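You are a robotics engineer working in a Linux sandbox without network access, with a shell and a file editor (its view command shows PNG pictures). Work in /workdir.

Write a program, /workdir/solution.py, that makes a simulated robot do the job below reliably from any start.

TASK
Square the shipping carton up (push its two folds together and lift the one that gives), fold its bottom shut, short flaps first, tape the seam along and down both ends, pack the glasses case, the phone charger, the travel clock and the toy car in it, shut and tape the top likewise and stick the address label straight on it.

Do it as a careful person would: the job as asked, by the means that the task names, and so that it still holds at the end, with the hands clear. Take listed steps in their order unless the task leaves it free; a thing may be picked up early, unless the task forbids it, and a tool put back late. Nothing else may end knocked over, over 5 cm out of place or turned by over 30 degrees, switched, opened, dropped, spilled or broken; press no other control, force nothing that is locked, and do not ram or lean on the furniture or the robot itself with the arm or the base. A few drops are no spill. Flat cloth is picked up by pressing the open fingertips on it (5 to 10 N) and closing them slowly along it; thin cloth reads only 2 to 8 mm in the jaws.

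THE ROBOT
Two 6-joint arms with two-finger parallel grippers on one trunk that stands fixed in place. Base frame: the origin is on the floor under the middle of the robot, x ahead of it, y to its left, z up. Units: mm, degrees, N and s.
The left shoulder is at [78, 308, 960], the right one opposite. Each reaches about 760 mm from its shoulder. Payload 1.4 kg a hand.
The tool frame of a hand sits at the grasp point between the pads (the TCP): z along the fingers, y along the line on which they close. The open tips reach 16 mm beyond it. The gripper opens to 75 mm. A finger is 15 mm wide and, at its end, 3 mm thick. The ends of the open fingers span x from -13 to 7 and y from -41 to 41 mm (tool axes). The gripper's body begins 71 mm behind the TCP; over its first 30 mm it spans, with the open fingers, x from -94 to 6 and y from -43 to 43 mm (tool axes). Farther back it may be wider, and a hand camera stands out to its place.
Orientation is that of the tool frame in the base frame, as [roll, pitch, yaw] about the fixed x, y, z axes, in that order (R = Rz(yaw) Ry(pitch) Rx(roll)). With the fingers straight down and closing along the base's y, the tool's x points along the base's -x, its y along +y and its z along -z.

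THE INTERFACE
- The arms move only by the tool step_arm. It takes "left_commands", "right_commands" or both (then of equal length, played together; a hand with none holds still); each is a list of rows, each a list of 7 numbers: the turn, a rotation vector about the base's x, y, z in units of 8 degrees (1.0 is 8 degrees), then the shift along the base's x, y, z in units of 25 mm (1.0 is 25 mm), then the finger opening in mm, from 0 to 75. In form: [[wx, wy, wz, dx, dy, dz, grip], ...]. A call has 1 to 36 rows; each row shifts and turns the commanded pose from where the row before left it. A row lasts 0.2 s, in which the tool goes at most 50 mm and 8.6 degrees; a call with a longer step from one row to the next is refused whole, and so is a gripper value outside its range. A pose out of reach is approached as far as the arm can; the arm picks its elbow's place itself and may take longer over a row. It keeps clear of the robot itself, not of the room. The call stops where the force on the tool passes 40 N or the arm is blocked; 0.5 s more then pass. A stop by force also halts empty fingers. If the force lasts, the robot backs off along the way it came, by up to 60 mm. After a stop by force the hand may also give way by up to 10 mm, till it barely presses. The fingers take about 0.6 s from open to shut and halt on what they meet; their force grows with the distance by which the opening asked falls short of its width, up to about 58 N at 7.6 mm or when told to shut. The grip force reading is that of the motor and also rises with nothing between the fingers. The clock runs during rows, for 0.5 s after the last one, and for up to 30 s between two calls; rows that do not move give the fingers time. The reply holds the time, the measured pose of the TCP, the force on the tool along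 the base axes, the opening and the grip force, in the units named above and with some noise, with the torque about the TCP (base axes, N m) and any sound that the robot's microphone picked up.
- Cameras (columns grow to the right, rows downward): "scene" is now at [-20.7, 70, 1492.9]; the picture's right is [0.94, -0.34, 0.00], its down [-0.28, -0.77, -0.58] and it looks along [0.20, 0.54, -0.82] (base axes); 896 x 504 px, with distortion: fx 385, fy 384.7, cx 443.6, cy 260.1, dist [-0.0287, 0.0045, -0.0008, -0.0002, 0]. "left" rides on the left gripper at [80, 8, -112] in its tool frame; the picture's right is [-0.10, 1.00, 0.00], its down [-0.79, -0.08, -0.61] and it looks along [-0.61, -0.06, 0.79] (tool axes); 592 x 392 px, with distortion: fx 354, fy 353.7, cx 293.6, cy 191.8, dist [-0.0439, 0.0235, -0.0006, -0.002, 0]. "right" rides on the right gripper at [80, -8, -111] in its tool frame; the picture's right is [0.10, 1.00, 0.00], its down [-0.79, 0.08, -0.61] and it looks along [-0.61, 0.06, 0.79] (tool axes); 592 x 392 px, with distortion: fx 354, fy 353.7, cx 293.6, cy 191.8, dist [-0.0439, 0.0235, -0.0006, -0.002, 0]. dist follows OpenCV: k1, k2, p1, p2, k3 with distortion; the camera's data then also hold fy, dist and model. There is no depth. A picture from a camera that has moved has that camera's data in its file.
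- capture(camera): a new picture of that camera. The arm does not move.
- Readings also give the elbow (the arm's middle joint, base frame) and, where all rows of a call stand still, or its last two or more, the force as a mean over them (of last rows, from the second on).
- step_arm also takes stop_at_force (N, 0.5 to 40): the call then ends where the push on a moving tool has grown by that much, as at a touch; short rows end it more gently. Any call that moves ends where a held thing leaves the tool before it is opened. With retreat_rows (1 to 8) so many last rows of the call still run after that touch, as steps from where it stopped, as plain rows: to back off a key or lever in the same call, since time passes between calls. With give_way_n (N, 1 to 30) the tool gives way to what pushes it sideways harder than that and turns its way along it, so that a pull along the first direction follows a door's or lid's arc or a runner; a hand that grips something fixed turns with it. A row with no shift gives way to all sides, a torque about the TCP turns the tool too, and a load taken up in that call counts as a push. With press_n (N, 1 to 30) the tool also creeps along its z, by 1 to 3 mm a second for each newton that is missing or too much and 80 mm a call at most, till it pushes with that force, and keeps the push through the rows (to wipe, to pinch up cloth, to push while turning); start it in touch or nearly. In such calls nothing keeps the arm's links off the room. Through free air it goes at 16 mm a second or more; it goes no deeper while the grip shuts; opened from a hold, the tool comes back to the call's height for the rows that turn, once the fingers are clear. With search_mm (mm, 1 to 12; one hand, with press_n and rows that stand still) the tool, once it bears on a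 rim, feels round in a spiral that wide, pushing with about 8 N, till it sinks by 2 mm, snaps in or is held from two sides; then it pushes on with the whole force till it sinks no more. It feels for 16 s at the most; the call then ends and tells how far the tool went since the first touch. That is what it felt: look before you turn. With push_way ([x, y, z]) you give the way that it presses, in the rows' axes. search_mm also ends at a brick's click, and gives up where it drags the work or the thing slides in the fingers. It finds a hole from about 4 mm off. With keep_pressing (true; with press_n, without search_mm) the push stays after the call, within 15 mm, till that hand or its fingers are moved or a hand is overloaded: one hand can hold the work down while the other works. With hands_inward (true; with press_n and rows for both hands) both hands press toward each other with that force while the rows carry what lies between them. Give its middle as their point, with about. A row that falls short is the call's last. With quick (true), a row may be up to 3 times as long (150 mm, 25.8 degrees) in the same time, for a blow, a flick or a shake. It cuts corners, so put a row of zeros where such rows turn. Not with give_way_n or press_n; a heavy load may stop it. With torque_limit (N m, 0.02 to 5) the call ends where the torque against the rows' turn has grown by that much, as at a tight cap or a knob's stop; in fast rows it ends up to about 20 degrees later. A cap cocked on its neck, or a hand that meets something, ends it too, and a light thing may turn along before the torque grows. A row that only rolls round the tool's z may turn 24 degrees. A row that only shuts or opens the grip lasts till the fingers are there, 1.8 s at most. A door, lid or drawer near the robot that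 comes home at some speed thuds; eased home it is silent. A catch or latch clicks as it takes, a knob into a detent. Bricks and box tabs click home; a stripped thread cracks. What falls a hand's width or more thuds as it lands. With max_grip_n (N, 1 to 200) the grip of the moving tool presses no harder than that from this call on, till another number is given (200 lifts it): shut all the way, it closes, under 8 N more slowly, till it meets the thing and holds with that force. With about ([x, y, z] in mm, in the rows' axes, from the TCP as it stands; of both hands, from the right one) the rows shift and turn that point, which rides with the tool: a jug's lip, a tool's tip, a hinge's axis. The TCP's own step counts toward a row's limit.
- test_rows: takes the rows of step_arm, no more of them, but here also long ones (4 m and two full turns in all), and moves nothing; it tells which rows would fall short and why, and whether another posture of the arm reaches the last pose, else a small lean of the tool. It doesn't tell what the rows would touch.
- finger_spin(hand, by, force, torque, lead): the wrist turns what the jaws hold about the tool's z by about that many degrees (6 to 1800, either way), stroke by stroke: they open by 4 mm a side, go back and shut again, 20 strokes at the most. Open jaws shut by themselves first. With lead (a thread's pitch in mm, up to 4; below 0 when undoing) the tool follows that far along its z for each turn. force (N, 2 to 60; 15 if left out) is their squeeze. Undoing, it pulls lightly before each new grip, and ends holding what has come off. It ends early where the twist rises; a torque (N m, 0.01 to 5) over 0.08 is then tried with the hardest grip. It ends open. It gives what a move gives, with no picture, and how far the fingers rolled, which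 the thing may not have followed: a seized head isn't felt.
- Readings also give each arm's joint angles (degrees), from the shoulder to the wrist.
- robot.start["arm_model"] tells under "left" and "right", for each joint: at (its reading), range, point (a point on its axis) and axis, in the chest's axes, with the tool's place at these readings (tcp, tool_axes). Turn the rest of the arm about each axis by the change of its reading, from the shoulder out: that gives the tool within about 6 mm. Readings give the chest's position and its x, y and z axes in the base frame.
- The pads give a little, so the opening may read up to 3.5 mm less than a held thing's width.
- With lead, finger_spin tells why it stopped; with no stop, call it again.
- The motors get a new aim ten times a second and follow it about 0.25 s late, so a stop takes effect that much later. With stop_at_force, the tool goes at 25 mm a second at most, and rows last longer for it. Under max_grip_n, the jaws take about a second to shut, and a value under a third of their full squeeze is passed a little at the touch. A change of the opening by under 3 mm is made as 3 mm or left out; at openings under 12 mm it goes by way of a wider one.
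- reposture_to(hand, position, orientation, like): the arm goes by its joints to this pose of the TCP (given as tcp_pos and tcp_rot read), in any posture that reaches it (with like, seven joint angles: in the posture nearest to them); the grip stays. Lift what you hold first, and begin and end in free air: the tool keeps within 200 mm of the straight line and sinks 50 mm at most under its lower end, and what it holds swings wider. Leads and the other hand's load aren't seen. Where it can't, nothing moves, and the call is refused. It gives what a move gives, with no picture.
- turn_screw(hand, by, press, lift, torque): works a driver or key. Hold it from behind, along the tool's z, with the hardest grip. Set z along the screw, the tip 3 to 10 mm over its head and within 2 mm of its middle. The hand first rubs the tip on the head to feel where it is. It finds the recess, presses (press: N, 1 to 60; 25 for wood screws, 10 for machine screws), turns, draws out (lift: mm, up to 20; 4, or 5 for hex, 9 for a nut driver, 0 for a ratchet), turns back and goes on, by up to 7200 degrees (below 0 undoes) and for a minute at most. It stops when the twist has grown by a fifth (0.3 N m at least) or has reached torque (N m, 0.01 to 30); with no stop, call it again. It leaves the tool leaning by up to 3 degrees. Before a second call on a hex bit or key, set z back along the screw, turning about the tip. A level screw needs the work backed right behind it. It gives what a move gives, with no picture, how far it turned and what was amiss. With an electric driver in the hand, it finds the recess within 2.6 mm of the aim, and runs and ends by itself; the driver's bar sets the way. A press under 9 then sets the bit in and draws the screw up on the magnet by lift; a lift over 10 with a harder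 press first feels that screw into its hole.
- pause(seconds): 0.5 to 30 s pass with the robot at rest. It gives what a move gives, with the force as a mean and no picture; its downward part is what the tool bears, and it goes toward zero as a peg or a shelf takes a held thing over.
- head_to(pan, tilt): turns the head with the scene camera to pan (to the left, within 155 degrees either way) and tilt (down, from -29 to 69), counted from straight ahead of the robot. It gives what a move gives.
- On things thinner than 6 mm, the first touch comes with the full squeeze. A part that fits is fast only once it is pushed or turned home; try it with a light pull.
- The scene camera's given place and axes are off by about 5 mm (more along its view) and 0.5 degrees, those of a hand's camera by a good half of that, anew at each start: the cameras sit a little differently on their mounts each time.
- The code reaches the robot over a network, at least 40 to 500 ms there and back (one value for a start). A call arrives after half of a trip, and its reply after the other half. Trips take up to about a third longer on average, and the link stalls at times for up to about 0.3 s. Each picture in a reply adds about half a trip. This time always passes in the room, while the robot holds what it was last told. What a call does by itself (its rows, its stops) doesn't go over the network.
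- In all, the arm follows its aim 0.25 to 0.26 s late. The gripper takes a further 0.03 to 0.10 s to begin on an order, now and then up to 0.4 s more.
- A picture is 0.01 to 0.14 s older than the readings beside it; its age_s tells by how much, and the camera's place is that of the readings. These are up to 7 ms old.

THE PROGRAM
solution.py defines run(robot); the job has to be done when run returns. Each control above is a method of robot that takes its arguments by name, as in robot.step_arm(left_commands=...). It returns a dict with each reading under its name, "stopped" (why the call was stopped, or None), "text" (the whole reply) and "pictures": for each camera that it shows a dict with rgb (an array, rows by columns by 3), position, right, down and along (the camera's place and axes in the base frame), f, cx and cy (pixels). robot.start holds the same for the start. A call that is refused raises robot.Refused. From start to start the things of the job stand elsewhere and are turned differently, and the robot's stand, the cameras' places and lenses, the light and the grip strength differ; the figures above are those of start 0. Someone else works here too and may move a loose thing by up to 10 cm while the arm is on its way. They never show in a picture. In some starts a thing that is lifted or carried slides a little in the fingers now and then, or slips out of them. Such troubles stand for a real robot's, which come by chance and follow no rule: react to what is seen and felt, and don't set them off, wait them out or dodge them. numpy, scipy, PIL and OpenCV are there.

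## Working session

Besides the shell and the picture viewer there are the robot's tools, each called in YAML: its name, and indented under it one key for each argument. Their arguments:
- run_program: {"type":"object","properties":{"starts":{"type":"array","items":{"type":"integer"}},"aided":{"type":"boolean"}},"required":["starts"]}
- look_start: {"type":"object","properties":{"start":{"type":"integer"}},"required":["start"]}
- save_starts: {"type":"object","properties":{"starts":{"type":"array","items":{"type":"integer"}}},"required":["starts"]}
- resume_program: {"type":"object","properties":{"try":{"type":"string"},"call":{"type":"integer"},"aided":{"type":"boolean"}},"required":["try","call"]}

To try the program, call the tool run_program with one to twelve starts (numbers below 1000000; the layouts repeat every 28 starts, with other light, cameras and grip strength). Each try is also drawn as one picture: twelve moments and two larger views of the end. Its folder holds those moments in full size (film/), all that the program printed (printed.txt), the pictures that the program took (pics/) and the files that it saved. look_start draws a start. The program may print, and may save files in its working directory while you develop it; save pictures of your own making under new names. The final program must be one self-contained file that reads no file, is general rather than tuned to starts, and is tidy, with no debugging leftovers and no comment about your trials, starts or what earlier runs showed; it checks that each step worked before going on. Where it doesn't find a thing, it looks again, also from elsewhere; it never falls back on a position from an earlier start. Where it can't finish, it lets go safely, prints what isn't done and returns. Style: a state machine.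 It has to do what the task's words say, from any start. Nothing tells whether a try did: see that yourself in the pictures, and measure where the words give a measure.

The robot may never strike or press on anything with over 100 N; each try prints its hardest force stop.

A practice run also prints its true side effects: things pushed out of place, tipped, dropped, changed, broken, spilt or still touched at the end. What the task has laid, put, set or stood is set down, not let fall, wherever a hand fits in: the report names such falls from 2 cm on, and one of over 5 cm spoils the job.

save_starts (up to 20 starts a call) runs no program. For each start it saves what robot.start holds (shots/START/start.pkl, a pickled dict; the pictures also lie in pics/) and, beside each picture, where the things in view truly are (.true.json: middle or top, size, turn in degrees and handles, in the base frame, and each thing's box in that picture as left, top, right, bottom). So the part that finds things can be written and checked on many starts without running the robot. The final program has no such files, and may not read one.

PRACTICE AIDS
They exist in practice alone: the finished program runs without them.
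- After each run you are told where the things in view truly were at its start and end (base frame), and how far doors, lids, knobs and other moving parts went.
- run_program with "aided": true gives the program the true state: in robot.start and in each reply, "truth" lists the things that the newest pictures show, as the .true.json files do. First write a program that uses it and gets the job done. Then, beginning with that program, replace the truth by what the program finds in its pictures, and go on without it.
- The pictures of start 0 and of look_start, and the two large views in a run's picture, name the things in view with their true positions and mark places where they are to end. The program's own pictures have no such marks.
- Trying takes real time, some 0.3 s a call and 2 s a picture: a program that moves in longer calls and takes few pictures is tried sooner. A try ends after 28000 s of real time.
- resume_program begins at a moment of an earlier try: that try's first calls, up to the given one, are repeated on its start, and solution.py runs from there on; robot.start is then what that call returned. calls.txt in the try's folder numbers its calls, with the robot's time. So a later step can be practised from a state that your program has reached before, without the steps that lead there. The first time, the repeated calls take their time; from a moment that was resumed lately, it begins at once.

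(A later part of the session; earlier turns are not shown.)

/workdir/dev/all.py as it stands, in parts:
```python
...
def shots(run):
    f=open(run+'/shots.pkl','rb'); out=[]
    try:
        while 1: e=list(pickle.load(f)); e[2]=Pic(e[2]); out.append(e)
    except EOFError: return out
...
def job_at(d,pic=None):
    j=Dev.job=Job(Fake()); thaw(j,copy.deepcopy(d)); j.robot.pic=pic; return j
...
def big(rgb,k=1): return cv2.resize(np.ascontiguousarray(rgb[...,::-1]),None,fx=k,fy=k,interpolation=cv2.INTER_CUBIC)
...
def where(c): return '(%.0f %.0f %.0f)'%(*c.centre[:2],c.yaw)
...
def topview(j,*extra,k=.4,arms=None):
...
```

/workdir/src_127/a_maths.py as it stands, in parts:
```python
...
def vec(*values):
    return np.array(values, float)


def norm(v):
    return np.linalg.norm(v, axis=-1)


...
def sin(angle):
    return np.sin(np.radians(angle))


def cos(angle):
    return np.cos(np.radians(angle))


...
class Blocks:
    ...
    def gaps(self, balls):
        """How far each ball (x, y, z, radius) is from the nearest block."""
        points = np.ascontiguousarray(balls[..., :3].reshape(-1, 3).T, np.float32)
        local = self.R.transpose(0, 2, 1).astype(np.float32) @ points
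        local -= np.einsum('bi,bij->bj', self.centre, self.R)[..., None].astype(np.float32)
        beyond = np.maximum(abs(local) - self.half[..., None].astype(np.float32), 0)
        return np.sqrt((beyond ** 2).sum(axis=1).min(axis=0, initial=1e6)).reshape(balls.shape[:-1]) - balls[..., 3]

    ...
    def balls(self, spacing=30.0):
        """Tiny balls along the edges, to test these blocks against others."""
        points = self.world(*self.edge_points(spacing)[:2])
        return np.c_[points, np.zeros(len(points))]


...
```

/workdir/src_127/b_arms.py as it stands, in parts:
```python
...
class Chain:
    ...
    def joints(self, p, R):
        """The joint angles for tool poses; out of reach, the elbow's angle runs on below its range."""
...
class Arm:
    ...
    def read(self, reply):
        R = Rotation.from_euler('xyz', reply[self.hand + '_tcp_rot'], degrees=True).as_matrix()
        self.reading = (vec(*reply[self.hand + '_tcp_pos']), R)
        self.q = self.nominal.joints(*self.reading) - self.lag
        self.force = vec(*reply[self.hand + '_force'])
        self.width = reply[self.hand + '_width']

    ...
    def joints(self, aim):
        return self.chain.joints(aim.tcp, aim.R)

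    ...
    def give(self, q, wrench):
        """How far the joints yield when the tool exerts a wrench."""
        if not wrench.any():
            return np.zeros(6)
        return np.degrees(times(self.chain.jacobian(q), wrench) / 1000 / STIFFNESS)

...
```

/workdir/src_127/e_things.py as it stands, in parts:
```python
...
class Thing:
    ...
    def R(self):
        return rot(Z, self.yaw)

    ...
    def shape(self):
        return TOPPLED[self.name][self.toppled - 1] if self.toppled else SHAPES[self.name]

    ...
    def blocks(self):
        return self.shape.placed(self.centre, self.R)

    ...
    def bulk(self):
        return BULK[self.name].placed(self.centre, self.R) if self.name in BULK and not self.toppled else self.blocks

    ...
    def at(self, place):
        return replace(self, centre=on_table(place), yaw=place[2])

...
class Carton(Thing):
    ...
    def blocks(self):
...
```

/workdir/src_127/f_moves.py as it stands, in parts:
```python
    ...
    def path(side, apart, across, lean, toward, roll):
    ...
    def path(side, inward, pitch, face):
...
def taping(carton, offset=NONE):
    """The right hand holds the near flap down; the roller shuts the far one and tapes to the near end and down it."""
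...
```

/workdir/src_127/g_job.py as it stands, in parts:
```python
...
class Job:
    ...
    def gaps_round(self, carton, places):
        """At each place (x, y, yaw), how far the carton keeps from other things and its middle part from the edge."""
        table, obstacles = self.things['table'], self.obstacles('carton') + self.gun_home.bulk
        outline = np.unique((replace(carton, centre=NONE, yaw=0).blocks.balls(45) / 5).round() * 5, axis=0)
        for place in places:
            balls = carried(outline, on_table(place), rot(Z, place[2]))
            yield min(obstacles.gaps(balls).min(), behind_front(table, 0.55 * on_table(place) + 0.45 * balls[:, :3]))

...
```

```bash
cd /workdir && for s in 129 143 144; do echo "#### $s"; grep -n "SETBACK.*stopped in row" -B3 -A7 runs/127_start$s/log.txt | cut -c1-260; done
```

```text
#### 129
194-  handle 6.3
195-  >> 335 stopped in row 8 (left hand): the held thing left the tool; the commanded pose is now the measured one
196-335 take l 0,0,0 p0 w0  C=562,55,866/145/90
197:SETBACK the arm was stopped (stopped in row 8 (left hand): the held thing left the tool; the commanded pose is now the measured one) ['tape', 'take_gun', 'go']
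198-== recover 335 t 886.1 cpu 288.5
199-  restate l [18. -2. 22.] False
200-337 reco l 19,-2,22 p0 w0  C=562,55,866/145/90
201-338 reco l 0,-1,5 p0 w25  C=562,55,866/145/90
202-340 reco r 0,0,0 p0 w75  C=562,55,866/145/90
203-341 back l 1,1,3 p0 w25  C=562,55,866/145/90
204-342 back r 0,0,0 p0 w75  C=562,55,866/145/90
--
263-434 set_ r 1,0,-1 p0 w31  C=436,-34,792/111/90 charger=285,-465,758/-3/2
264-  >> 435 stopped in row 5 (right hand): the held thing left the tool; the commanded pose is now the measured one
265-435 pack r 0,0,0 p0 w10  C=436,-34,792/111/90 charger=283,-463,758/-3/0
266:SETBACK the arm was stopped (stopped in row 5 (right hand): the held thing left the tool; the commanded pose is now the measured one) ['pack', 'go']
267-== recover 435 t 1166.3 cpu 352.4
268-437 reco l 0,0,0 p0 w65  C=436,-34,792/111/90
269-439 reco r 0,0,0 p0 w0  C=436,-34,792/111/90
270-440 reco r 0,0,0 p0 w25  C=436,-34,792/111/90
271-441 back l 0,0,0 p0 w65  C=436,-34,792/111/90
272-442 back r 0,0,0 p0 w25  C=436,-34,792/111/90
273-  seen 444 (507 -8 -68.4) S c90 [0 0 0 0] -> (506 -8 -68.6) S c88 [0 0 0 0] 0.80 err [143.  51.   1.] -179.6 
#### 143
372-  handle 6.2
373-  >> 618 stopped in row 7 (left hand): the held thing left the tool; the commanded pose is now the measured one
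374-618 take l 0,0,0 p0 w0  C=598,22,792/-57/90
375:SETBACK the arm was stopped (stopped in row 7 (left hand): the held thing left the tool; the commanded pose is now the measured one) ['tape', 'take_gun', 'go']
376-== recover 618 t 1511.8 cpu 462.0
377-  restate l [19.  4. 21.] False
378-620 reco l 22,4,22 p0 w0  C=598,22,792/-57/90
379-621 reco l 0,-1,2 p0 w25  C=598,22,792/-57/90
380-623 reco r 0,1,0 p0 w75  C=598,22,792/-57/90
381-624 back l 1,-1,1 p0 w25  C=598,22,792/-57/90
382-625 back r 0,1,0 p0 w75  C=598,22,792/-57/90
#### 144
252-422 set_ r 3,0,-1 p0 w35  C=413,35,792/169/90
253-  >> 423 stopped in row 3 (right hand): the held thing left the tool; the commanded pose is now the measured one
254-423 pack r 0,0,0 p0 w29  C=413,35,792/169/90 car=598,-207,774/-50/1
255:SETBACK the arm was stopped (stopped in row 3 (right hand): the held thing left the tool; the commanded pose is now the measured one) ['pack', 'go']
256-== recover 423 t 1259.7 cpu 524.7
257-425 reco l 0,0,0 p0 w65  C=413,35,792/169/90
258-427 reco r 0,-1,1 p0 w29  C=413,35,792/169/90
259-428 back l 0,-1,0 p0 w65  C=413,35,792/169/90
260-429 back r 1,-1,-3 p0 w29  C=413,35,792/169/90
261-432 put_ r 1,-1,8 p0 w29  C=413,35,792/169/90
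262-433 put_ r 3,0,-4 p0 w50  C=413,35,792/169/90
```

```bash
cd /workdir && grep -H "out of reach," runs/1[0-2][0-9]_*/log.txt | sed 's/out of reach, approached as far as the arm can//; s/runs\///; s/\/log.txt//' | cut -c1-170; sed -n 1,128p src/b_arms.py
```

```text
100_start79:  >> 620 left hand : row 4 (row 4: joint 4 at its end (1 is at the shoulder); short by 9.0 mm and 2.0 degrees)
100_start87:  >> 624 right hand : row 23 (row 23: the arm would meet the other arm; short by 11.0 mm and 1.0 degrees)
105_start97:  >> 411 right hand : row 4 (row 4: the arm would meet the robot's body; short by 4.0 mm and 0.0 degrees)
105_start97:  >> 442 right hand : row 3 (row 3: the arm would meet the robot's body; short by 4.0 mm and 0.0 degrees)
105_start97:  >> 456 right hand : row 3 (row 3: the arm would meet the robot's body; short by 7.0 mm and 0.0 degrees)
105_start97:  >> 487 right hand : row 3 (row 3: the arm would meet the robot's body; short by 4.0 mm and 0.0 degrees)
105_start97:  >> 501 right hand : row 2 (row 2: the arm would meet the robot's body; short by 5.0 mm and 0.0 degrees)
109_start103:  >> 591 left hand : row 1 (row 1: the arm would meet the other arm; short by 8.0 mm and 1.0 degrees)
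109_start103:  >> 617 left hand : row 1 (row 1: the arm would meet the other arm; short by 7.0 mm and 1.0 degrees)
109_start103:  >> 632 left hand : row 2 (row 2: the arm would meet the other arm; short by 8.0 mm and 1.0 degrees) right hand out of reach, approached as far as the arm c
109_start113:  >> 573 right hand : row 14 (row 14: the arm would meet the other arm; short by 4.0 mm and 1.0 degrees)
113_start114:  >> 135 left hand : row 5 (row 5: the arm can't take that pose from this posture; short by 24.0 mm and 7.0 degrees)
113_start125:  >> 110 right hand : row 22 (row 22: the arm would meet the robot's body; short by 17.0 mm and 3.0 degrees)
113_start125:  >> 120 right hand : row 23 (row 23: the arm would meet the robot's body; short by 20.0 mm and 3.0 degrees)
113_start125:  >> 130 right hand : row 23 (row 23: the arm would meet the robot's body; short by 21.0 mm and 4.0 degrees)
113_start125:  >> 140 right hand : row 21 (row 21: the arm would meet the robot's body; short by 23.0 mm and 4.0 degrees)
113_start125:  >> 150 right hand : row 20 (row 20: the arm would meet the robot's body; short by 15.0 mm and 3.0 degrees)
118_start126:  >> 516 left hand : row 2 (row 2: the arm would meet the other arm; short by 5.0 mm and 1.0 degrees)
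122_start129:  >> 238 left hand : row 18 (row 18: joint 4 at its end (1 is at the shoulder); short by 39.0 mm and 2.0 degrees)
127_start145:  >> 389 right hand : row 4 (row 4: the arm would meet the robot's body; short by 6.0 mm and 0.0 degrees)
127_start145:  >> 668 right hand : row 7 (row 7: the arm would meet the other arm; short by 9.0 mm and 2.0 degrees)
127_start145:  >> 707 right hand : row 9 (row 9: the arm would meet the other arm; short by 7.0 mm and 1.0 degrees)
127_start145:  >> 709 left hand : row 1 (row 1: the arm would meet the other arm; short by 9.0 mm and 1.0 degrees)
127_start146:  >> 618 right hand : row 11 (row 11: the arm would meet the other arm; short by 23.0 mm and 3.0 degrees)
# ---------------------------------------------------------------- the arms

UPPER, FORE, FORE_SKEW, WRIST, HAND, CRANK, HUB = 264.0, 252.2, 13.76, 73.9, 166.5, 44.0, 20.0
Q_LOW = vec(-148, -88, 19, -88, 2, -118)
Q_HIGH = vec(173, 118, 175, 88, 178, 118)
STIFFNESS = vec(80, 80, 80, 10, 10, 10)          # N m per radian
SLACK = vec(0.2, 0.7, 0.45, 0.3, 0.4, 0.33)      # friction holds each joint back by so much
LASH = vec(0.17, 0.05, 0, 0.03, 0.05, 0)         # each link trails its motor by so much
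TIP = vec(0, 0, 16)
PARKED, RAISED = vec(-5, -30, 80, 50, 90, 0), vec(0, -25, 80, -15, 90, 0)

FINGER_BALLS = np.array([(2, 2, 11, 5), (-1, 3, 2, 7), (-4, 5, -10, 10), (-7, 7, -28, 13), (-28, 7, -30, 13),
                         (-10, 10, -54, 16), (-45, 10, -48, 16), (-80, 10, -58, 17)], float)
HAND_BALLS = np.array([(x, y, -88, 19) for x in (-12, -44, -76) for y in (-26, 0, 26)]
                      + [(-44, 0, -125, 32), (-44, 0, -170, 36), (80, 0, -112, 20), (45, 0, -118, 11),
                         (18, 0, -122, 11)], float)
TRUNK = Blocks(upright((35, 0, 826), (270, 874, 72)), upright((-10, 0, 1200), (100, 100, 700)),
               *(upright((60, 300 * side, height), size) for side in SIDE.values()
                 for height, size in ((900, (110, 110, 110)), (980, (90, 110, 60)))))
TABLE = Blocks(upright((500, 0, TABLE_TOP - 100), (3000, 3000, 200)))


class Chain:
    """An arm's kinematics, with the faults of its joints' zeros and of its footing."""

    def __init__(self, hand, faults=(0,) * 11):
        faults = np.array(faults, float)
        self.side = SIDE[hand]
        self.zero = faults[:6]
        self.foot = vec(60, 300 * self.side, 960) + faults[6:9]
        self.tilt = from_rotvec(vec(*faults[9:], 0))

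    def joints(self, p, R):
        """The joint angles for tool poses; out of reach, the elbow's angle runs on below its range."""
        z, x = R[..., 2] @ self.tilt, R[..., 0] @ self.tilt
        c = (p - self.foot) @ self.tilt - HAND * z - CRANK * x
        radial = unit(c * (1, 1, 0))
        aside = np.degrees(np.arcsin(np.clip(dot(z, cross(Z, radial)), -1, 1)))
        pitch = atan2(dot(z, radial), z[..., 2]) % 360
        under = cos(pitch)[..., None] * radial - sin(pitch)[..., None] * Z
        roll = atan2(dot(cross(under, x), z), dot(under, x))
        out, up = dot(c, radial) - HUB - WRIST * sin(pitch), c[..., 2] - WRIST * cos(pitch)
        span = np.hypot(out, up)
        bend = np.degrees(np.arccos(np.clip((span ** 2 - UPPER ** 2 - FORE ** 2) / (2 * UPPER * FORE), -1, 1)))
        shoulder = atan2(out, up) - atan2(FORE * sin(bend), UPPER + FORE * cos(bend))
        elbow = bend + FORE_SKEW
        return np.stack([-self.side * atan2(c[..., 1], c[..., 0]), shoulder,
                         elbow - np.maximum(0, span - UPPER - FORE), pitch - shoulder - elbow,
                         90 + self.side * aside, -self.side * roll], axis=-1) - self.zero

    def links(self, q):
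        """Shoulder, elbow, wrist and the wrist's centre, the way its motor stands out, and the tool's pose."""
        swing, shoulder, elbow, wrist, aside, roll = np.moveaxis(q + self.zero, -1, 0)[..., None]
        ahead, left, up = self.tilt.T
        radial = cos(swing) * ahead - self.side * sin(swing) * left
        across = cross(up, radial)
        pitch, aside, roll = shoulder + elbow + wrist, self.side * (aside - 90), -self.side * roll
        points = [self.foot + HUB * radial]
        for length, angle in ((UPPER, shoulder), (FORE, shoulder + elbow - FORE_SKEW), (WRIST, pitch)):
            points.append(points[-1] + length * (sin(angle) * radial + cos(angle) * up))
        under = cos(pitch) * radial - sin(pitch) * up
        z = cos(aside) * (sin(pitch) * radial + cos(pitch) * up) + sin(aside) * across
        x = cos(roll) * under + sin(roll) * cross(z, under)
        return (*points, -under, points[-1] + HAND * z + CRANK * x, np.stack([x, cross(z, x), z], axis=-1))

    def pose(self, q):
        return self.links(q)[-2:]

    def jacobian(self, q):
        """Shift (mm) and turn (rad) of the tool for a radian of each joint."""
        p, R = self.pose(q[..., None, :] + np.vstack([np.zeros(6), np.degrees(np.eye(6) * 1e-4)]))
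        turn = R[..., 1:, :, :] @ np.swapaxes(R[..., :1, :, :], -1, -2)
        return np.concatenate([p[..., 1:, :] - p[..., :1, :], turn[..., [2, 0, 1], [1, 2, 0]]], axis=-1) / 1e-4

    def balls(self, q, grip):
        """The arm as balls (x, y, z, radius), from the fingertips back."""
        shoulder, elbow, wrist, centre, out, p, R = self.links(q)
        finger = FINGER_BALLS + vec(0, grip / 2, 0, 0)
        fingers = np.stack([finger, finger * (1, -1, 1, 1)], axis=1).reshape(-1, 4)
        fore = wrist - elbow
        crook = elbow + fore * 0.057 + cross(fore, unit(cross(Z, shoulder - self.foot))) * 0.231
        rest = [(centre + 65 * out, 36), (wrist + 45 * out + 0.27 * (centre - wrist), 22)]
        rest += [(crook + (wrist - crook) * s, radius) for s, radius in ((1, 43), (0.83, 34), (0.65, 30), (0.48, 30))]
        rest += [(crook * 0.75 + elbow * 0.15 + wrist * 0.1, 74)]
        rest += [(elbow + (shoulder - elbow) * s, radius) for s, radius in ((0.2, 54), (0.5, 32))]
        rest = np.stack([np.insert(point, 3, radius, axis=-1) for point, radius in rest], axis=-2)
        return np.concatenate([carried(np.vstack([fingers, HAND_BALLS]), p, R), rest], axis=-2)


@dataclass
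class Aim:
    """Where a point of the tool is to be, and with what force it is to push there; near is what it works on."""
    point: np.ndarray
    R: np.ndarray
    at: np.ndarray = field(default_factory=NONE.copy)
    push: np.ndarray = field(default_factory=NONE.copy)
    grip: float = None
    near: Blocks = field(default_factory=Blocks)
    brace: np.ndarray = field(default_factory=NONE.copy)             # a further push that the work does not yield to
    exact: bool = False                                              # whether the tool has to be right there

    @property
    def tcp(self):
        return self.point - times(self.R, self.at)

    @property
    def wrench(self):
        return wrench_of(self.push + self.brace, times(self.R, self.at))

    def by(self, shift=NONE, **changes):
        return replace(self, point=self.point + shift, **changes)

    def holding(self, blocks):
        """Balls along the edges of what the tool takes here, in its axes."""
        return carried(blocks.balls(15), -self.tcp @ self.R, self.R.T)


@dataclass
class Load:
    """What a hand carries, in the tool's axes; the thing as it lay, and the aims above and at that place."""
    weight: float = 0.0
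    centre: np.ndarray = field(default_factory=NONE.copy)
    balls: np.ndarray = field(default_factory=lambda: np.zeros((0, 4)))
    thing: object = None
    way_back: tuple = ()

    def wrench(self, R):
        return wrench_of(Z * self.weight, R @ self.centre)
```

```bash
cd /workdir && cat src/c_plan.py; sed -n '/^def dragging/,/^def squaring/p' src/f_moves.py; sed -n '/def best_spot/,/def look_round/p' src/g_job.py | head -120; cat dev/all.py
```

```text
# ---------------------------------------------------------------- planning

AMPLE, ENOUGH, SCANT = 25.0, 12.0, 6.0           # room: more is no better, it is not worth making more, it barely does
# How much nearer than the forearm each ball may come to the work: the fingertips touch it.
LEEWAY = np.r_[np.repeat((99, 99, 22, 17, 15, 14, 14, 14), 2), [12] * (len(HAND_BALLS) + 2), [0] * 7]
GUARDED = [25, 26, 27, 30, 31, 32]               # the balls of wrist and camera


class Ways:
    """The paths that a hand may take: a function of some numbers, and the lowest, best and highest of each."""

    def __init__(self, path, *ranges, load=None, fuss=16, room=AMPLE, limits=Q_HIGH):
        self.path, self.load, self.fuss, self.limits = path, load, fuss, limits
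        self.room = np.clip(room, -AMPLE, AMPLE)
        self.low, self.best, self.high = np.array(ranges, float).T

    def draw(self, rng, about, spread):
        reach, count = (self.high - self.low) * spread, min(6 ** len(about), 300)
        low, high = np.maximum(self.low, about - reach), np.minimum(self.high, about + reach)
        return np.vstack([about, rng.uniform(low, high, (count, len(about)))])

    def oddness(self, numbers):
        return self.fuss * (((numbers - self.best) / (self.high - self.low + 1e-9)) ** 2).sum(axis=1)


@dataclass
class Choice:
    """One of a hand's ways, and the room that it leaves to joint limits, obstacles and the other arm."""
    ways: Ways
    numbers: np.ndarray
    room: float = -1e3
    merit: float = -1e3
    balls: np.ndarray = None

    @property
    def aims(self):
        return self.ways.path(*self.numbers)


def choose(arm, ways, numbers, obstacles, other):
    """The best of some ways, given the other arm's balls at each aim of its path."""
    aims, load = ways.path(*numbers.T[..., None]), ways.load or arm.load
    q = np.stack([np.broadcast_to(arm.joints(aim), (len(numbers), 6)) for aim in aims], axis=1)
    room = np.minimum((q - Q_LOW) * (3, 3, 0.9, 3, 3, 3), (ways.limits - q) * 3).min(axis=(1, 2), initial=ways.room)
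    if room.max() < -AMPLE:
        return Choice(ways, numbers[room.argmax()], room.max(), room.max())
    kept = np.argsort(-np.minimum(room + AMPLE * (np.arange(len(room)) == 0), 12), kind='stable')[:50]
    wrenches = [np.broadcast_to(aim.wrench + load.wrench(aim.R), (len(numbers), 6)) for aim in aims]
    numbers, q, room = numbers[kept], q[kept], room[kept]
    balls = np.stack([arm.balls(q[:, k], aim.grip, load) for k, aim in enumerate(aims)], axis=1)
    # The robot keeps itself clear of where it is told to be, which under a push is not where it is.
    told = arm.nominal.balls(q + arm.give(q, np.stack(wrenches, axis=1)[kept]), 0)[..., GUARDED, :]
    gaps = [(aim.near + TABLE).gaps(balls[:, k, :len(LEEWAY)]) + LEEWAY for k, aim in enumerate(aims)]
    gaps += [obstacles.gaps(balls) + 5 * (balls[..., 3] < 18), TRUNK.gaps(told)]
    balls = np.concatenate([balls, told], axis=-2)
    if other is not None:
        gaps.append(gaps_between(balls, other) - 8)
    room = np.min([room, *(gap.reshape(len(room), -1).min(axis=1) for gap in gaps)], axis=0)
    merit = room - ways.oddness(numbers)
    best = merit.argmax()
    return Choice(ways, numbers[best], room[best], merit[best], balls[best])


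def plan(body, obstacles, ways, rounds=10):
    """A choice for each hand that has ways; the hands choose in turn, ever nearer to their last choice.

    Of a list of such ways the best is taken.
    """
    if isinstance(ways, list):
        return max((plan(body, obstacles, one) for one in ways), key=partial(least, measure='merit'))
    rng = np.random.default_rng(0)
    chosen = {hand: Choice(ways[hand], ways[hand].best) for hand in ways}
    for spread, hand in itertools.product((1, 0.5, 0.2, 1, 0.5, 0.3, 0.2, 0.15, 0.1, 0.06)[:rounds], ways):
        idle = body.arms[OTHER[hand]]
        other = chosen[idle.hand].balls if idle.hand in ways else idle.balls(idle.q)
        numbers = ways[hand].draw(rng, chosen[hand].numbers, spread)
        chosen[hand] = choose(body.arms[hand], ways[hand], numbers, obstacles, other)
        if chosen[hand].balls is None:
            return {hand: chosen[hand]}
    return chosen


def least(chosen, measure='room'):
    return min(getattr(choice, measure) for choice in chosen.values())


def rough_merit(body, obstacles, ways, enough):
    """A quick estimate of the best plan's merit, up to what is enough."""
    best = -np.inf
    for one in ways if isinstance(ways, list) else [ways]:
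        if best < enough:
            best = max(best, least(plan(body, obstacles, one, 3), 'merit'))
    return min(best, enough)
def dragging(carton, goal, crosswise):
    """Both hands press on the flat carton and slide it."""
    clear = 30 + WIDTH * sin(carton.corner)

    def path(side, apart, across, lean, toward, roll):
        R = axes(leaning(heading(toward), lean), heading(toward + roll))
        spot = Z * 11 + (X * across * 3.5 + Y * side * apart * 0.7 if crosswise else Y * across - X * side * apart)
        begin, end = (at.centre + times(at.R, spot) for at in (carton, goal))
        pull = 3 * (end - begin) / (norm(end - begin)[..., None] + 10)
        stages = ((carton, begin + Z * clear, NONE), (carton, begin, Z * -6), (goal, end, pull - Z * 6),
                  (goal, end, Z * -2), (goal, end + Z * clear, NONE))
        return [Aim(point, rot(Z, at.yaw - carton.yaw) @ R, TIP, push, 0) for at, point, push in stages]

    return {hand: Ways(partial(path, SIDE[hand]), (80, 120, 150), (-35, 0, 35), (0, 0, 40), (-70, 0, 70),
                       (90, 180, 270)) for hand in HANDS}


def pin(carton, depth, aside, lean=28.0, twist=0.0):
    """Shut fingertips on the strip of the flat carton's lower layer that shows in front of the short flap."""
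    u, v, _ = carton.R.T
    z = leaning(v, lean) + u * sin(aside)
    return Aim(carton.flap(3).point(0, FLAP - depth, -BOARD / 2, 15), rot(z, twist) @ axes(z, -u), TIP, grip=0)


def lean_back(aside, lean):
    """The lean of the pinning hand, made enough for the rising flap to pass it."""
    return np.maximum(lean, 39 - 0.8 * aside)


def on_fold(carton, corner, force, lean, aside, last_lean, last_aside, twist):
    """An open hand's lower fingertip behind the right fold, when the walls have opened so far."""
    u, v, _ = carton.R.T
    foot = carton.point((LENGTH - WIDTH * cos(carton.corner)) / 2, -50, 2)
    out = (WIDTH - 3) * cos(corner) + max(0, corner - 60) * 0.25
    up = WIDTH * sin(corner) - min(corner / 4, 13)
    share = np.clip((corner - 40) / 95, 0, 1)
    z = leaning(-u, lean + (last_lean - lean) * share) + v * sin(aside + (last_aside - aside) * share)
    return Aim(foot + u * out + Z * up, rot(z, twist * share) @ axes(z, -v), TIP - Y * 38,
               force * (Z * cos(corner) / 4 - u), 75)


def squaring(carton, table, obstacles):
    def best_spot(self, carton, steps, *spared):
        """Where the carton leaves the hands most room for the first of some steps.

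        If possible, that holds when it stands a little askew, and for the other steps too.
        """
        obstacles, rng, rated = self.obstacles('carton', *spared), np.random.default_rng(self.setbacks), []
        wishes = [(steps[0], 4), (steps[0], -4), *((ways_at, 0) for ways_at in steps[1:])]

        def merit(ways_at, place, enough):
            return rough_merit(self.body, obstacles, ways_at(carton.at(place)), enough)

        def cost(place):
            way = norm((place - carton.place) / (60, 60, 25))
            return way + 3 * bool(way) + 20 * self.restless * max(0, 1 - way)

        def rate(places, count):
            free = itertools.islice(((gap, place) for gap, place in zip(self.gaps_round(carton, places), places)
                                     if gap > SCANT or (place == carton.place).all()), count)
            hopes = [(merit(steps[0], place, np.clip(gap + 6, ENOUGH, 20)) - cost(place), place) for gap, place in free]
            for value, place in sorted(hopes, key=lambda hope: -hope[0]):
                for ways_at, turn in wishes:
                    hopeless = len(rated) > 2 and value < rated[0][0]
                    value -= 0.3 * (28 if hopeless else min(28, 16 - merit(ways_at, place + Z * turn, 16)))
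                rated.append((value, place))
                rated.sort(key=lambda spot: -spot[0])

        rate([carton.place, *rng.uniform((340, -200, -140), (620, 280, 10), (5000, 3))], 90)
        for good_enough in (9, 7, 6, 0):
            for spread in (40, 25, 15, 8):
                centres = rng.choice([place for _, place in rated[:spread // 8]], 200)
                rate(rng.normal(centres, (spread, spread, 2 + spread / 3)), 14)
            if self.room(steps[0](carton.at(rated[0][1])), *spared) > good_enough:
                break
        return carton.at(rated[0][1])

    def approach(self, **aims):
        for hand, aim in aims.items():
            self.body.arms[hand].grip = aim.grip
        self.body.travel(self.obstacles(), **aims)
        self.body.settle(*aims, tolerance=2)

    def make_sure_of(self, name, camera='scene'):
        if has_moved(self.eyes.view(camera), self.things[name]):
            raise Setback(f'the {name} has been moved')

    def put_back(self, hand):
        """Set what a hand holds down where it belongs."""
        arm = self.body.arms[hand]
        above, grasp = arm.load.way_back
        self.approach(**{hand: above.by(grip=0)})
        self.body.go(step=6, **{hand: grasp.by(grip=0)})
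        self.things[arm.load.thing.name] = arm.load.thing
        self.fallen.discard(arm.load.thing.name)
        arm.let_go()
        self.body.go(step=10, **{hand: [grasp.by(grip=0)] * 3 + [grasp, above]})

    def begin(self, ways):
        """Plan a step and bring the hands to its beginning; tell the rest of their paths."""
        paths = {hand: choice.aims for hand, choice in self.plan(ways).items()}
        self.approach(**{hand: path[0] for hand, path in paths.items()})
        return {hand: path[1:] for hand, path in paths.items()}

    def perform(self, ways, intended, lead=None):
        """Do something to the carton, and see what has become of it."""
        paths = self.begin(ways)
        self.make_sure_of('carton')
        self.intended = intended
        (lead or self.body.lead)(**paths)
        return self.find_carton()

    def overview(self, camera, thing):
        """A view of a thing from afar, with the arms out of the way; a hand looks from elsewhere after each setback."""
        goals = self.parked()
        if camera in HANDS:
            lookouts = self.viewpoints(camera, thing.middle, (400, 500), 45)
            goals[camera] = self.body.arms[camera].posture(lookouts[self.setbacks % len(lookouts)])
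        self.body.travel(self.obstacles(thing.name) + thing.bulk, **goals)
        return self.eyes.view(camera)

    def find_carton(self):
        """Look at the carton: where it is meant to be and where it was, ever more widely, at last from a hand."""
        guesses = [guess for guess in (self.intended, self.things['carton']) if guess]
        for camera in ('scene', 'left'):
            view, fits = self.overview(camera, guesses[0]), []
            for radius, turn, enough in ((36, 12, 0.7), (110, 42, 0.55), (200, 90, 0.5)):
                fits += [match_carton(view, guess, radius, turn) for guess in guesses]
                carton, share = max(fits, key=lambda fit: evidence(view, cardboard(view), fit[0].blocks))
                if share > enough:
                    self.things['carton'], self.intended = replace(carton, corner=90) if carton.stiff else carton, None
                    return self.things['carton']
        raise Setback('the carton is not to be seen')

    def parked(self, *hands):
        """Out of the scene camera's way; till the room is known, each arm only rises where it stands."""
        return {hand: arm.posture(PARKED if self.things else vec(arm.q[0], *RAISED[1:]))
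                for hand, arm in self.body.arms.items() if hand in (hands or HANDS)}

    def look_closely(self, name, hand):
        """Look at a thing from just above it; if it is not there, look round it, and then from farther off."""
        enough = 0.57 if name == 'gun' and not self.things[name].toppled else 0.45
        for _ in range(4):
            thing = self.things[name]
            self.begin(peering(hand, thing.middle, self.things['carton'], along=thing.yaw if name == 'gun' else None))
            view = self.eyes.view(hand)
            score, self.things[name] = search(view, thing, [thing.centre], 21, thing.yaw + np.arange(-30, 31, 6), 3)
            if score > enough - 0.03 * self.in_a_row and not has_moved(view, self.things[name]):
                return view
            score, self.things[name] = search(view, thing, [thing.centre], 110, range(0, 360, 10), 5)
            if score > enough - 0.12 and self.things[name].way_to(thing) < 20:
                return view
            if score < enough + 0.05:
                self.park()
                self.things[name] = search(self.eyes.view(), thing, [thing.centre], 130, range(0, 360, 8), 4)[1]
        raise Setback(f'the {name} is not to be seen')

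    def shift_carton(self, goal):
        """Take the carton to a goal, or to a place from which that is easier; tell by how much it stayed behind."""
        carton, rng = self.things['carton'], np.random.default_rng(self.setbacks)

        def is_free(begin, end):
# the program's sources in one namespace
import glob,sys,pickle,json,time
open('/tmp/prog.py','w').write('\n\n'.join(open(f).read() for f in sorted(glob.glob('/workdir/src/*.py')))+'\nSTOP=FILM=[];RESUME=None;TRUTH=0\n'+open('/workdir/dev/hooks.py').read())
exec(compile(open('/tmp/prog.py').read(),'/tmp/prog.py','exec')); Dev.log=sys.stdout
class Pic(dict):
    def __getitem__(s,k): v=dict.__getitem__(s,k); return cv2.imdecode(v,1) if k=='rgb' and v.ndim<3 else v
def shots(run):
    f=open(run+'/shots.pkl','rb'); out=[]
    try:
        while 1: e=list(pickle.load(f)); e[2]=Pic(e[2]); out.append(e)
    except EOFError: return out
class Fake:
    class Refused(Exception): pass
    start=pickle.load(open('/workdir/shots/27/start.pkl','rb'))
    def capture(s,camera): return {'pictures':{camera:s.pic}}
def job_at(d,pic=None):
    j=Dev.job=Job(Fake()); thaw(j,copy.deepcopy(d)); j.robot.pic=pic; return j
def job_of(pattern): return job_at(pickle.load(open(sorted(glob.glob('/workdir/runs/'+pattern))[-1],'rb'))[2])
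np.set_printoptions(precision=1,suppress=True,linewidth=200)
def draw(im,view,blocks,col=(0,255,0),k=1,sp=4):
    o=Outline(view,blocks,sp); P=o.points(blocks)
    for (x,y),s in zip((view.project(P)+.5)*k-.5,view.shows(P)):
        if abs(x)<1e4 and abs(y)<1e4: cv2.circle(im,(round(x),round(y)),0,col if s else (255,0,255),-1)
def big(rgb,k=1): return cv2.resize(np.ascontiguousarray(rgb[...,::-1]),None,fx=k,fy=k,interpolation=cv2.INTER_CUBIC)
def tile(ims,cols,out='/tmp/m.png'):
    ims=list(ims)
    while len(ims)%cols: ims.append(ims[0]*0)
    cv2.imwrite(out,np.vstack([np.hstack(ims[i:i+cols]) for i in range(0,len(ims),cols)]))
TRUE={'tray':'lost property tray','feeder':'label feeder','label':'address label','gun':'red tape gun','case':'glasses case','charger':'phone charger','clock':'travel clock','car':'toy car'}

def layouts(pat='05[12]_*'):
    for run in sorted(glob.glob('/workdir/runs/'+pat),key=lambda r:int(r.split('start')[1])):
        s=int(run.split('start')[1]); f='/workdir/runs/layout%02d.pkl'%s
        if not os.path.exists(f):
            S=shots(run); j=job_at(S[-1][3]); T={t['name']:t for e in S[::-1] for t in e[4]}
            for n,t in TRUE.items():
                if t in T: j.things[n]=Thing(n,on_table(T[t]['centre']),T[t]['yaw'])
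            pickle.dump({n:(t.centre,t.yaw) for n,t in j.things.items()},open(f,'wb'))
    for f in sorted(glob.glob('/workdir/runs/layout*.pkl')):
        j=Dev.job=Job(Fake()); j.things={n:(Carton if n=='carton' else Thing)(n,*t) for n,t in pickle.load(open(f,'rb')).items()}
        for a in j.body.arms.values(): a.q=PARKED.copy(); a.forget()
        yield int(f[-6:-4]),j
def brief(ch): return ' '.join('%s %.0f/%.0f %s'%(h[0],c.room,c.merit,c.numbers.round().astype(int)) for h,c in ch.items())
def where(c): return '(%.0f %.0f %.0f)'%(*c.centre[:2],c.yaw)
def why(j,ch,ob):
    out=[]
    for h,c in ch.items():
        arm=j.body.arms[h]; L=[]
        for k,a in enumerate(c.aims):
            q=arm.joints(a); b=arm.balls(q,a.grip,c.ways.load)
            for n,v in (('lo',(q-Q_LOW)*(3,3,.9,3,3,3)),('hi',(Q_HIGH-q)*3),('near',a.near.gaps(b[:len(LEEWAY)])+LEEWAY),('tab',TABLE.gaps(b[:len(LEEWAY)])+LEEWAY),('ob',ob.gaps(b)+5*(b[:,3]<18)))+((('arm',gaps_between(b,ch[OTHER[h]].balls[k])-6),) if len(ch)>1 else ()):
                L.append((v.min(),n,v.argmin(),k))
        L.sort(); seen=[]
        for v,n,i,k in L:
            if n not in [s[1] for s in seen] and v<25 and len(seen)<3: seen.append((v,n,i,k))
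        out.append('%s%s '%(h[0],c.numbers.round().astype(int))+' '.join('%.0f:%s%d@%d'%s for s in seen))
    return ' | '.join(out)
def mock_at(n,state): return job_at(pickle.load(open('/tmp/mock_%d_%s.pkl'%(n,state),'rb')))
def topview(j,*extra,k=.4,arms=None):
    im=np.full((int(1100*k),int(1500*k),3),255,np.uint8); P=lambda p:(int((750-p[1])*k),int((1000-p[0])*k))
    def box(B,col):
        for b in B.balls(6): cv2.circle(im,P(b),0,col,-1)
    box(TRUNK,(0,0,0))
    for n,t in j.things.items(): box(t.blocks if n=='table' else t.bulk,(0,100,200) if n=='carton' else (120,120,120))
    for c in extra: box(c.blocks,(0,170,0))
    for B in arms or []:
        for b in B: cv2.circle(im,P(b),max(1,int(b[3]*k)),(255,0,0),1)
    return im
```

```bash
cd /workdir && sed -n '/def shift_carton/,/def look_round/p' src/g_job.py | head -70; sed -n '/^== square_up 113/,/== tip_over/p' runs/127_start149/log.txt | sed -n '33,60p' | cut -c1-150
```

```text
    def shift_carton(self, goal):
        """Take the carton to a goal, or to a place from which that is easier; tell by how much it stayed behind."""
        carton, rng = self.things['carton'], np.random.default_rng(self.setbacks)

        def is_free(begin, end):
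            gaps = list(self.gaps_round(carton, np.linspace(begin, end, 9)))
            return min(gaps) >= min(gaps[0] - 2, SCANT)

        def way_left(place):
            return norm((goal.place - place) * (1, 1, 3)) + 300 * (not is_free(place, goal.place))

        shares = rng.uniform(0, 1, (150, 1))
        places = goal.place + shares * (carton.place - goal.place + rng.normal(0, (60, 60, 10), (150, 3)))
        places = [place for place in (goal.place, *places)
                  if abs(place[2] - carton.yaw) <= 100 and is_free(carton.place, place)]
        for means, place in itertools.product((means_of_moving, towing), sorted(places, key=way_left)[::3]):
            stop = (carton if means is towing else goal).at(place)
            ways = means(carton, stop)
            if ways and self.room(ways) >= self.least_room:
                return stop.place - self.perform(ways, stop).place
        raise Setback('the hands cannot shift the carton')

    def make_room(self, steps, *spared):
        """Shift the carton, if need be, to where the hands have room for the next steps; tell where it is then."""
        def room(spot):
            return self.room(steps[0](spot), *spared)

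        carton = self.things['carton']
        if room(carton) < ENOUGH or self.restless:
            goal, behind = self.best_spot(carton, steps, *spared), NONE
            wanted = np.clip(room(goal) - 3, SCANT, ENOUGH - 1)
            for shifts in range(5):
                if (room(carton) >= wanted and shifts >= self.restless) or carton.way_to(goal) < 3:
                    break
                behind = self.shift_carton(goal.at(goal.place + np.clip(behind, (-5, -5, -2), (5, 5, 2))))
                carton = self.things['carton']
        return carton

    def park(self, *hands):
        self.body.travel(self.obstacles(), **self.parked(*hands))

    def viewpoints(self, hand, target, distances, tilt):
        """Free postures in which a hand's camera looks at a point."""
        draw = partial(np.random.default_rng(0).uniform, size=(1500, 1))
        R = rot(heading(draw(0, 360)), draw(0, tilt)) @ axes(-Z, heading(draw(0, 360))) @ axes(CLEAR_SIGHT, X).T
        postures = self.body.arms[hand].joints(Aim(target, R, CAMERA_AT + CLEAR_SIGHT * draw(*distances)))
        postures = postures[joint_room(postures) > 8]
        free = [q for q in postures if self.body.clearance(self.obstacles(), **{hand: q}).min() > 30]
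        if not free:
            raise Setback(f'the {hand} hand has nowhere to look from')
        return np.array(free)

    def look_round(self):
== recover 159 t 336.5 cpu 84.3
  restate l [-1. -0. -2.] False
161 reco l -1,0,3 p0 w25  C=373,209,742/-47/0
163 reco r -6,1,4 p0 w25  C=373,209,742/-47/0
164 back l -2,0,2 p0 w25  C=373,209,742/-47/0
165 back r -3,2,0 p0 w25  C=373,209,742/-47/0
  seen 167 (429 151 -46.8) L c2 [0 0 0 0] -> (429 151 -46.8) L c2 [0 0 0 0] 0.97 err [ 5. -4. -0.] 0.2 
== square_up 167 t 344.5 cpu 84.6
  plan l 25/24 [114  -7   8  -8 163] r 25/24 [121  14   3 -10 173]
172 lead l -7,1,1 p6 w0 r -4,-5,0 p6 w0  C=373,209,742/-47/0
173 lead l 3,1,2 p7 w0 r -3,3,0 p6 w0  C=465,229,742/-89/0
174 lead l -1,1,-3 p0 w0 r -1,-1,-3 p0 w0  C=465,229,742/-89/0
  seen 176 (466 148 -88.2) L c2 [0 0 0 0] -> (469 150 -89.1) L c2 [0 0 0 0] 0.99 err [ 3. -4. -0.] -0.1 
  seen 176 (429 151 -46.8) L c2 [0 0 0 0] -> (448 123 -40.9) L c2 [0 0 0 0] 0.17 err [-74. -57.  -0.] 48.1 
  plan l 8/8 [-3 45 -1] r 10/9 [18  1 43  7  3]
179 feel l -3,3,0 p4 w0  C=465,229,742/-89/0
  feel [-0.  -0.  -0.9]
180 squa l 1,0,1 p0 w0 r -1,0,1 p0 w75  C=465,229,742/-89/0
181 hold l -1,1,1 p0 w0  C=465,229,742/-89/0
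185 hold l -1,-1,-2 p13 w0  C=469,229,742/-89/0
186 swin r 0,-3,-2 p4 w75 lw=19 C=470,230,742/-89/0
187 swin r 0,-1,3 p1 w75  C=470,230,742/-89/0
188 squa r -1,3,-1 p0 w75  C=470,230,742/-89/0
189 squa l -1,0,1 p0 w0  C=469,230,742/-89/0
190 hold l -1,2,-1 p0 w0  C=469,230,742/-89/0
192 hold l -1,-2,-1 p13 w0  C=477,230,742/-90/0
193 swin r 0,2,3 p4 w75 lw=34 C=478,231,742/-90/0
195 swin r 0,-2,36 p3 w75 lw=135 C=479,237,742/-89/0
```

```bash
cd /workdir && cat > /tmp/a1.py <<'E'
exec(open('/workdir/dev/all.py').read())
for run,call,nums in (('127_start146',618,[73,25,78,153]),('127_start145',668,[81,28,83,155]),('127_start145',707,[74,26,85,145]),('109_start113',573,None),('100_start87',624,None)):
    S=[e for e in shots('/workdir/runs/'+run) if e[0]<call]; e=S[-1]; j=job_at(e[3],e[2]); c=j.things['carton']; print(run,call,e[0],e[6],where(c))
    if nums is None: continue
    w=taping(c); R=w['right'].path(*np.array(nums,float)); L=j.body.left; r=j.body.right
    lb=L.balls(L.q); lt=L.nominal.balls(L.nominal.joints(*L.command),22)
    print(' left q',L.q,'bias',L.bias,'cmd',L.nominal.joints(*L.command))
    for a in R[:5]:
        q=r.joints(a); rb=r.balls(q,0); rt=r.nominal.balls(q+r.bias+r.give(q,a.wrench),0)
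        def g(A,B):
            D=norm(A[:,None,:3]-B[None,:,:3])-A[:,None,3]-B[None,:,3]; i=np.unravel_index(D.argmin(),D.shape); return '%.0f r%d l%d'%(D.min(),*i)
        print('  ',q,g(rb,lb),'told',g(rt,lt))
E
python3 /tmp/a1.py
```

```text
127_start146 618 617 tape (475 27 -29)
 left q [ 56.9  19.7  83.2  62.8 153.8 -46. ] bias [ 0.   0.1 -0.1 -0.6 -0.1 -0. ] cmd [ 56.9  18.3  82.   60.4 157.5 -45.9]
   [21.4 37.2 72.8 43.  79.  50.6] 55 r36 l30 told 44 r36 l30
   [22.7 40.9 70.3 41.6 79.5 51.8] 41 r36 l30 told 30 r36 l30
   [23.4 43.  69.  40.6 79.7 52.4] 33 r36 l30 told 20 r36 l30
   [23.8 44.7 68.8 39.1 79.9 52.8] 27 r36 l30 told 13 r36 l30
   [24.  46.1 69.9 36.6 80.  53. ] 23 r36 l30 told 10 r36 l30
127_start145 668 667 tape (502 -26 -36)
 left q [ 56.9  28.9  81.1  52.5 151.5 -56.5] bias [-0.1 -0.2 -0.5  0.5 -0.2 -0.3] cmd [ 57.1  27.1  79.5  50.9 155.9 -56.4]
   [15.8 46.2 66.9 44.8 76.1 44.5] 33 r36 l30 told 24 r36 l30
   [15.8 47.3 69.6 41.  76.1 44.5] 28 r36 l30 told 19 r36 l30
   [15.8 47.3 69.6 41.  76.1 44.5] 28 r36 l30 told 17 r36 l30
   [15.8 47.3 69.6 41.  76.1 44.5] 28 r36 l30 told 15 r36 l30
   [15.8 47.4 69.9 40.6 76.1 44.5] 28 r36 l30 told 10 r36 l30
127_start145 707 706 tape (503 -29 -36)
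 left q [ 57.   28.4  82.5  50.4 151.5 -57.8] bias [-0.3  0.4  0.1 -0.9 -0.2 -0.5] cmd [ 56.7  28.1  82.1  47.2 154.9 -57.9]
   [15.7 45.7 67.8 46.5 76.6 52.7] 29 r27 l39 told 32 r36 l30
   [15.8 46.7 70.5 42.7 76.7 52.7] 29 r27 l44 told 25 r36 l30
   [15.8 46.7 70.5 42.7 76.7 52.7] 29 r27 l44 told 23 r36 l30
   [15.8 46.7 70.5 42.7 76.7 52.7] 29 r27 l44 told 20 r36 l30
   [15.8 46.9 70.8 42.3 76.7 52.7] 30 r27 l44 told 12 r36 l30
109_start113 573 572 tape (480 -1 -30)
100_start87 624 615 take_label (566 -2 -57)
```

```bash
cd /workdir && cat > /tmp/a2.py <<'E'
exec(open('/workdir/dev/all.py').read())
S=[e for e in shots('/workdir/runs/127_start149') if e[0]==122]; e=S[-1]; j=job_at(e[3],e[2]); c=j.things['carton']
g=c.at(vec(432,145,-37.8))
print(list(j.gaps_round(c,[c.place,g.place])),{n:where(t) for n,t in j.things.items()})
for n,t in j.things.items():
    if n not in('carton','table'): print(n,t.bulk.gaps(c.blocks.balls(10)).min().round(),t.bulk.gaps(g.blocks.balls(10)).min().round())
im=big(e[2]['rgb']); tv=topview(j,g); tv=cv2.resize(tv,(int(tv.shape[1]*504/tv.shape[0]),504)); cv2.imwrite('/tmp/m.png',np.hstack([im,tv]))
E
python3 /tmp/a2.py
```

```text
[np.float64(12.36322021484375), np.float64(6.925498962402344)] {'carton': '(429 151 -47)', 'gun': '(412 424 1)', 'clock': '(372 -191 100)', 'case': '(466 -183 99)', 'car': '(376 -268 95)', 'tray': '(420 -192 94)', 'charger': '(363 -113 89)', 'label': '(606 -235 109)', 'feeder': '(624 -228 -71)', 'leaflet': '(650 242 -93)', 'table': '(651 115 -88)'}
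gun 6.0 24.0
clock 124.0 148.0
case 44.0 47.0
car 185.0 199.0
tray 3.0 3.0
charger 76.0 95.0
label 181.0 170.0
feeder 152.0 136.0
leaflet 6.0 0.0
```

View /tmp/m.png

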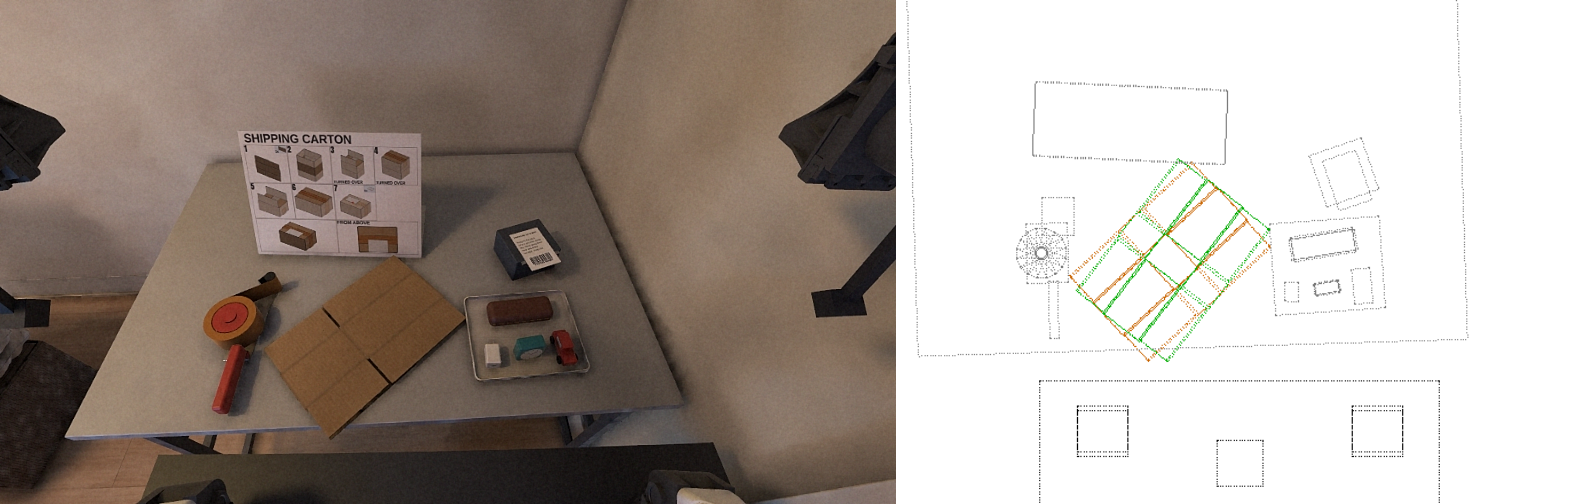

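```bash
cd /workdir && python3 - <<'E'
import re,glob,numpy as np
for f in sorted(glob.glob('/workdir/runs/127_*/log.txt')):
    L=open(f).read().split('\n'); r=[]
    for i,l in enumerate(L):
        m=re.match(r'(\d+) feel l (\S+),(\S+),(\S+) p(\d+) .*C=\S+?/(\S+?)/\S+ R\[ *(\S+) +(\S+) +(\S+)\] b(\d+)',l)
        if m:
            yaw=np.radians((int(m[6])+45+90)%180-90-45); w=np.array([np.cos(yaw),np.sin(yaw)])
            r.append((round(w@[int(m[2]),int(m[3])]),int(m[4]),int(m[9]),int(m[8])))
    print(f[14:26],r)
E
```

```text
127_start129 [(-8, -12, -41, 4), (-2, -5, -34, 5), (-2, 3, -24, 2), (-2, 1, -26, 6), (1, 2, -24, 3)]
127_start138 [(1, 2, -17, -1), (-1, -5, -26, 0), (-2, -7, -23, 6), (-2, -4, -25, 6)]
127_start139 [(0, 0, -19, 2), (0, -4, -26, 0), (-6, -4, -27, 9), (-3, -3, -27, 6)]
127_start141 [(-5, -5, -33, 11), (-1, -2, -27, -1), (-4, 0, -26, 9), (2, 1, -24, 4)]
127_start142 [(-2, -5, -27, -3), (-2, -5, -28, 3), (0, -4, -22, 4), (-1, -2, -25, 4)]
127_start143 [(2, 1, -20, -2), (0, -1, -24, 0), (-5, -4, -27, 0), (1, -2, -24, 6)]
127_start144 [(-3, -8, -34, 7), (-2, 0, -20, 3), (0, -4, -23, 5), (-3, -7, -28, 4)]
127_start145 [(2, 1, -18, 11), (-1, -5, -28, 3), (-4, -3, -24, 11), (-1, -3, -24, -1)]
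127_start146 [(-8, -6, -32, 19), (1, -2, -24, 7), (1, -1, -25, 10), (-5, -3, -24, 12), (0, -1, -22, 5)]
127_start147 [(-10, -13, -41, 13), (-1, 0, -25, 10), (5, 0, -23, 9), (4, 5, -18, 8), (0, -5, -31, 16)]
127_start148 [(5, 3, -20, 3), (-1, -4, -27, 5), (-5, -3, -22, 8), (0, -4, -28, 7)]
127_start149 [(4, 1, -15, -2), (-3, -4, -24, 6), (-1, -5, -21, 4), (-1, -5, -23, 7)]
```

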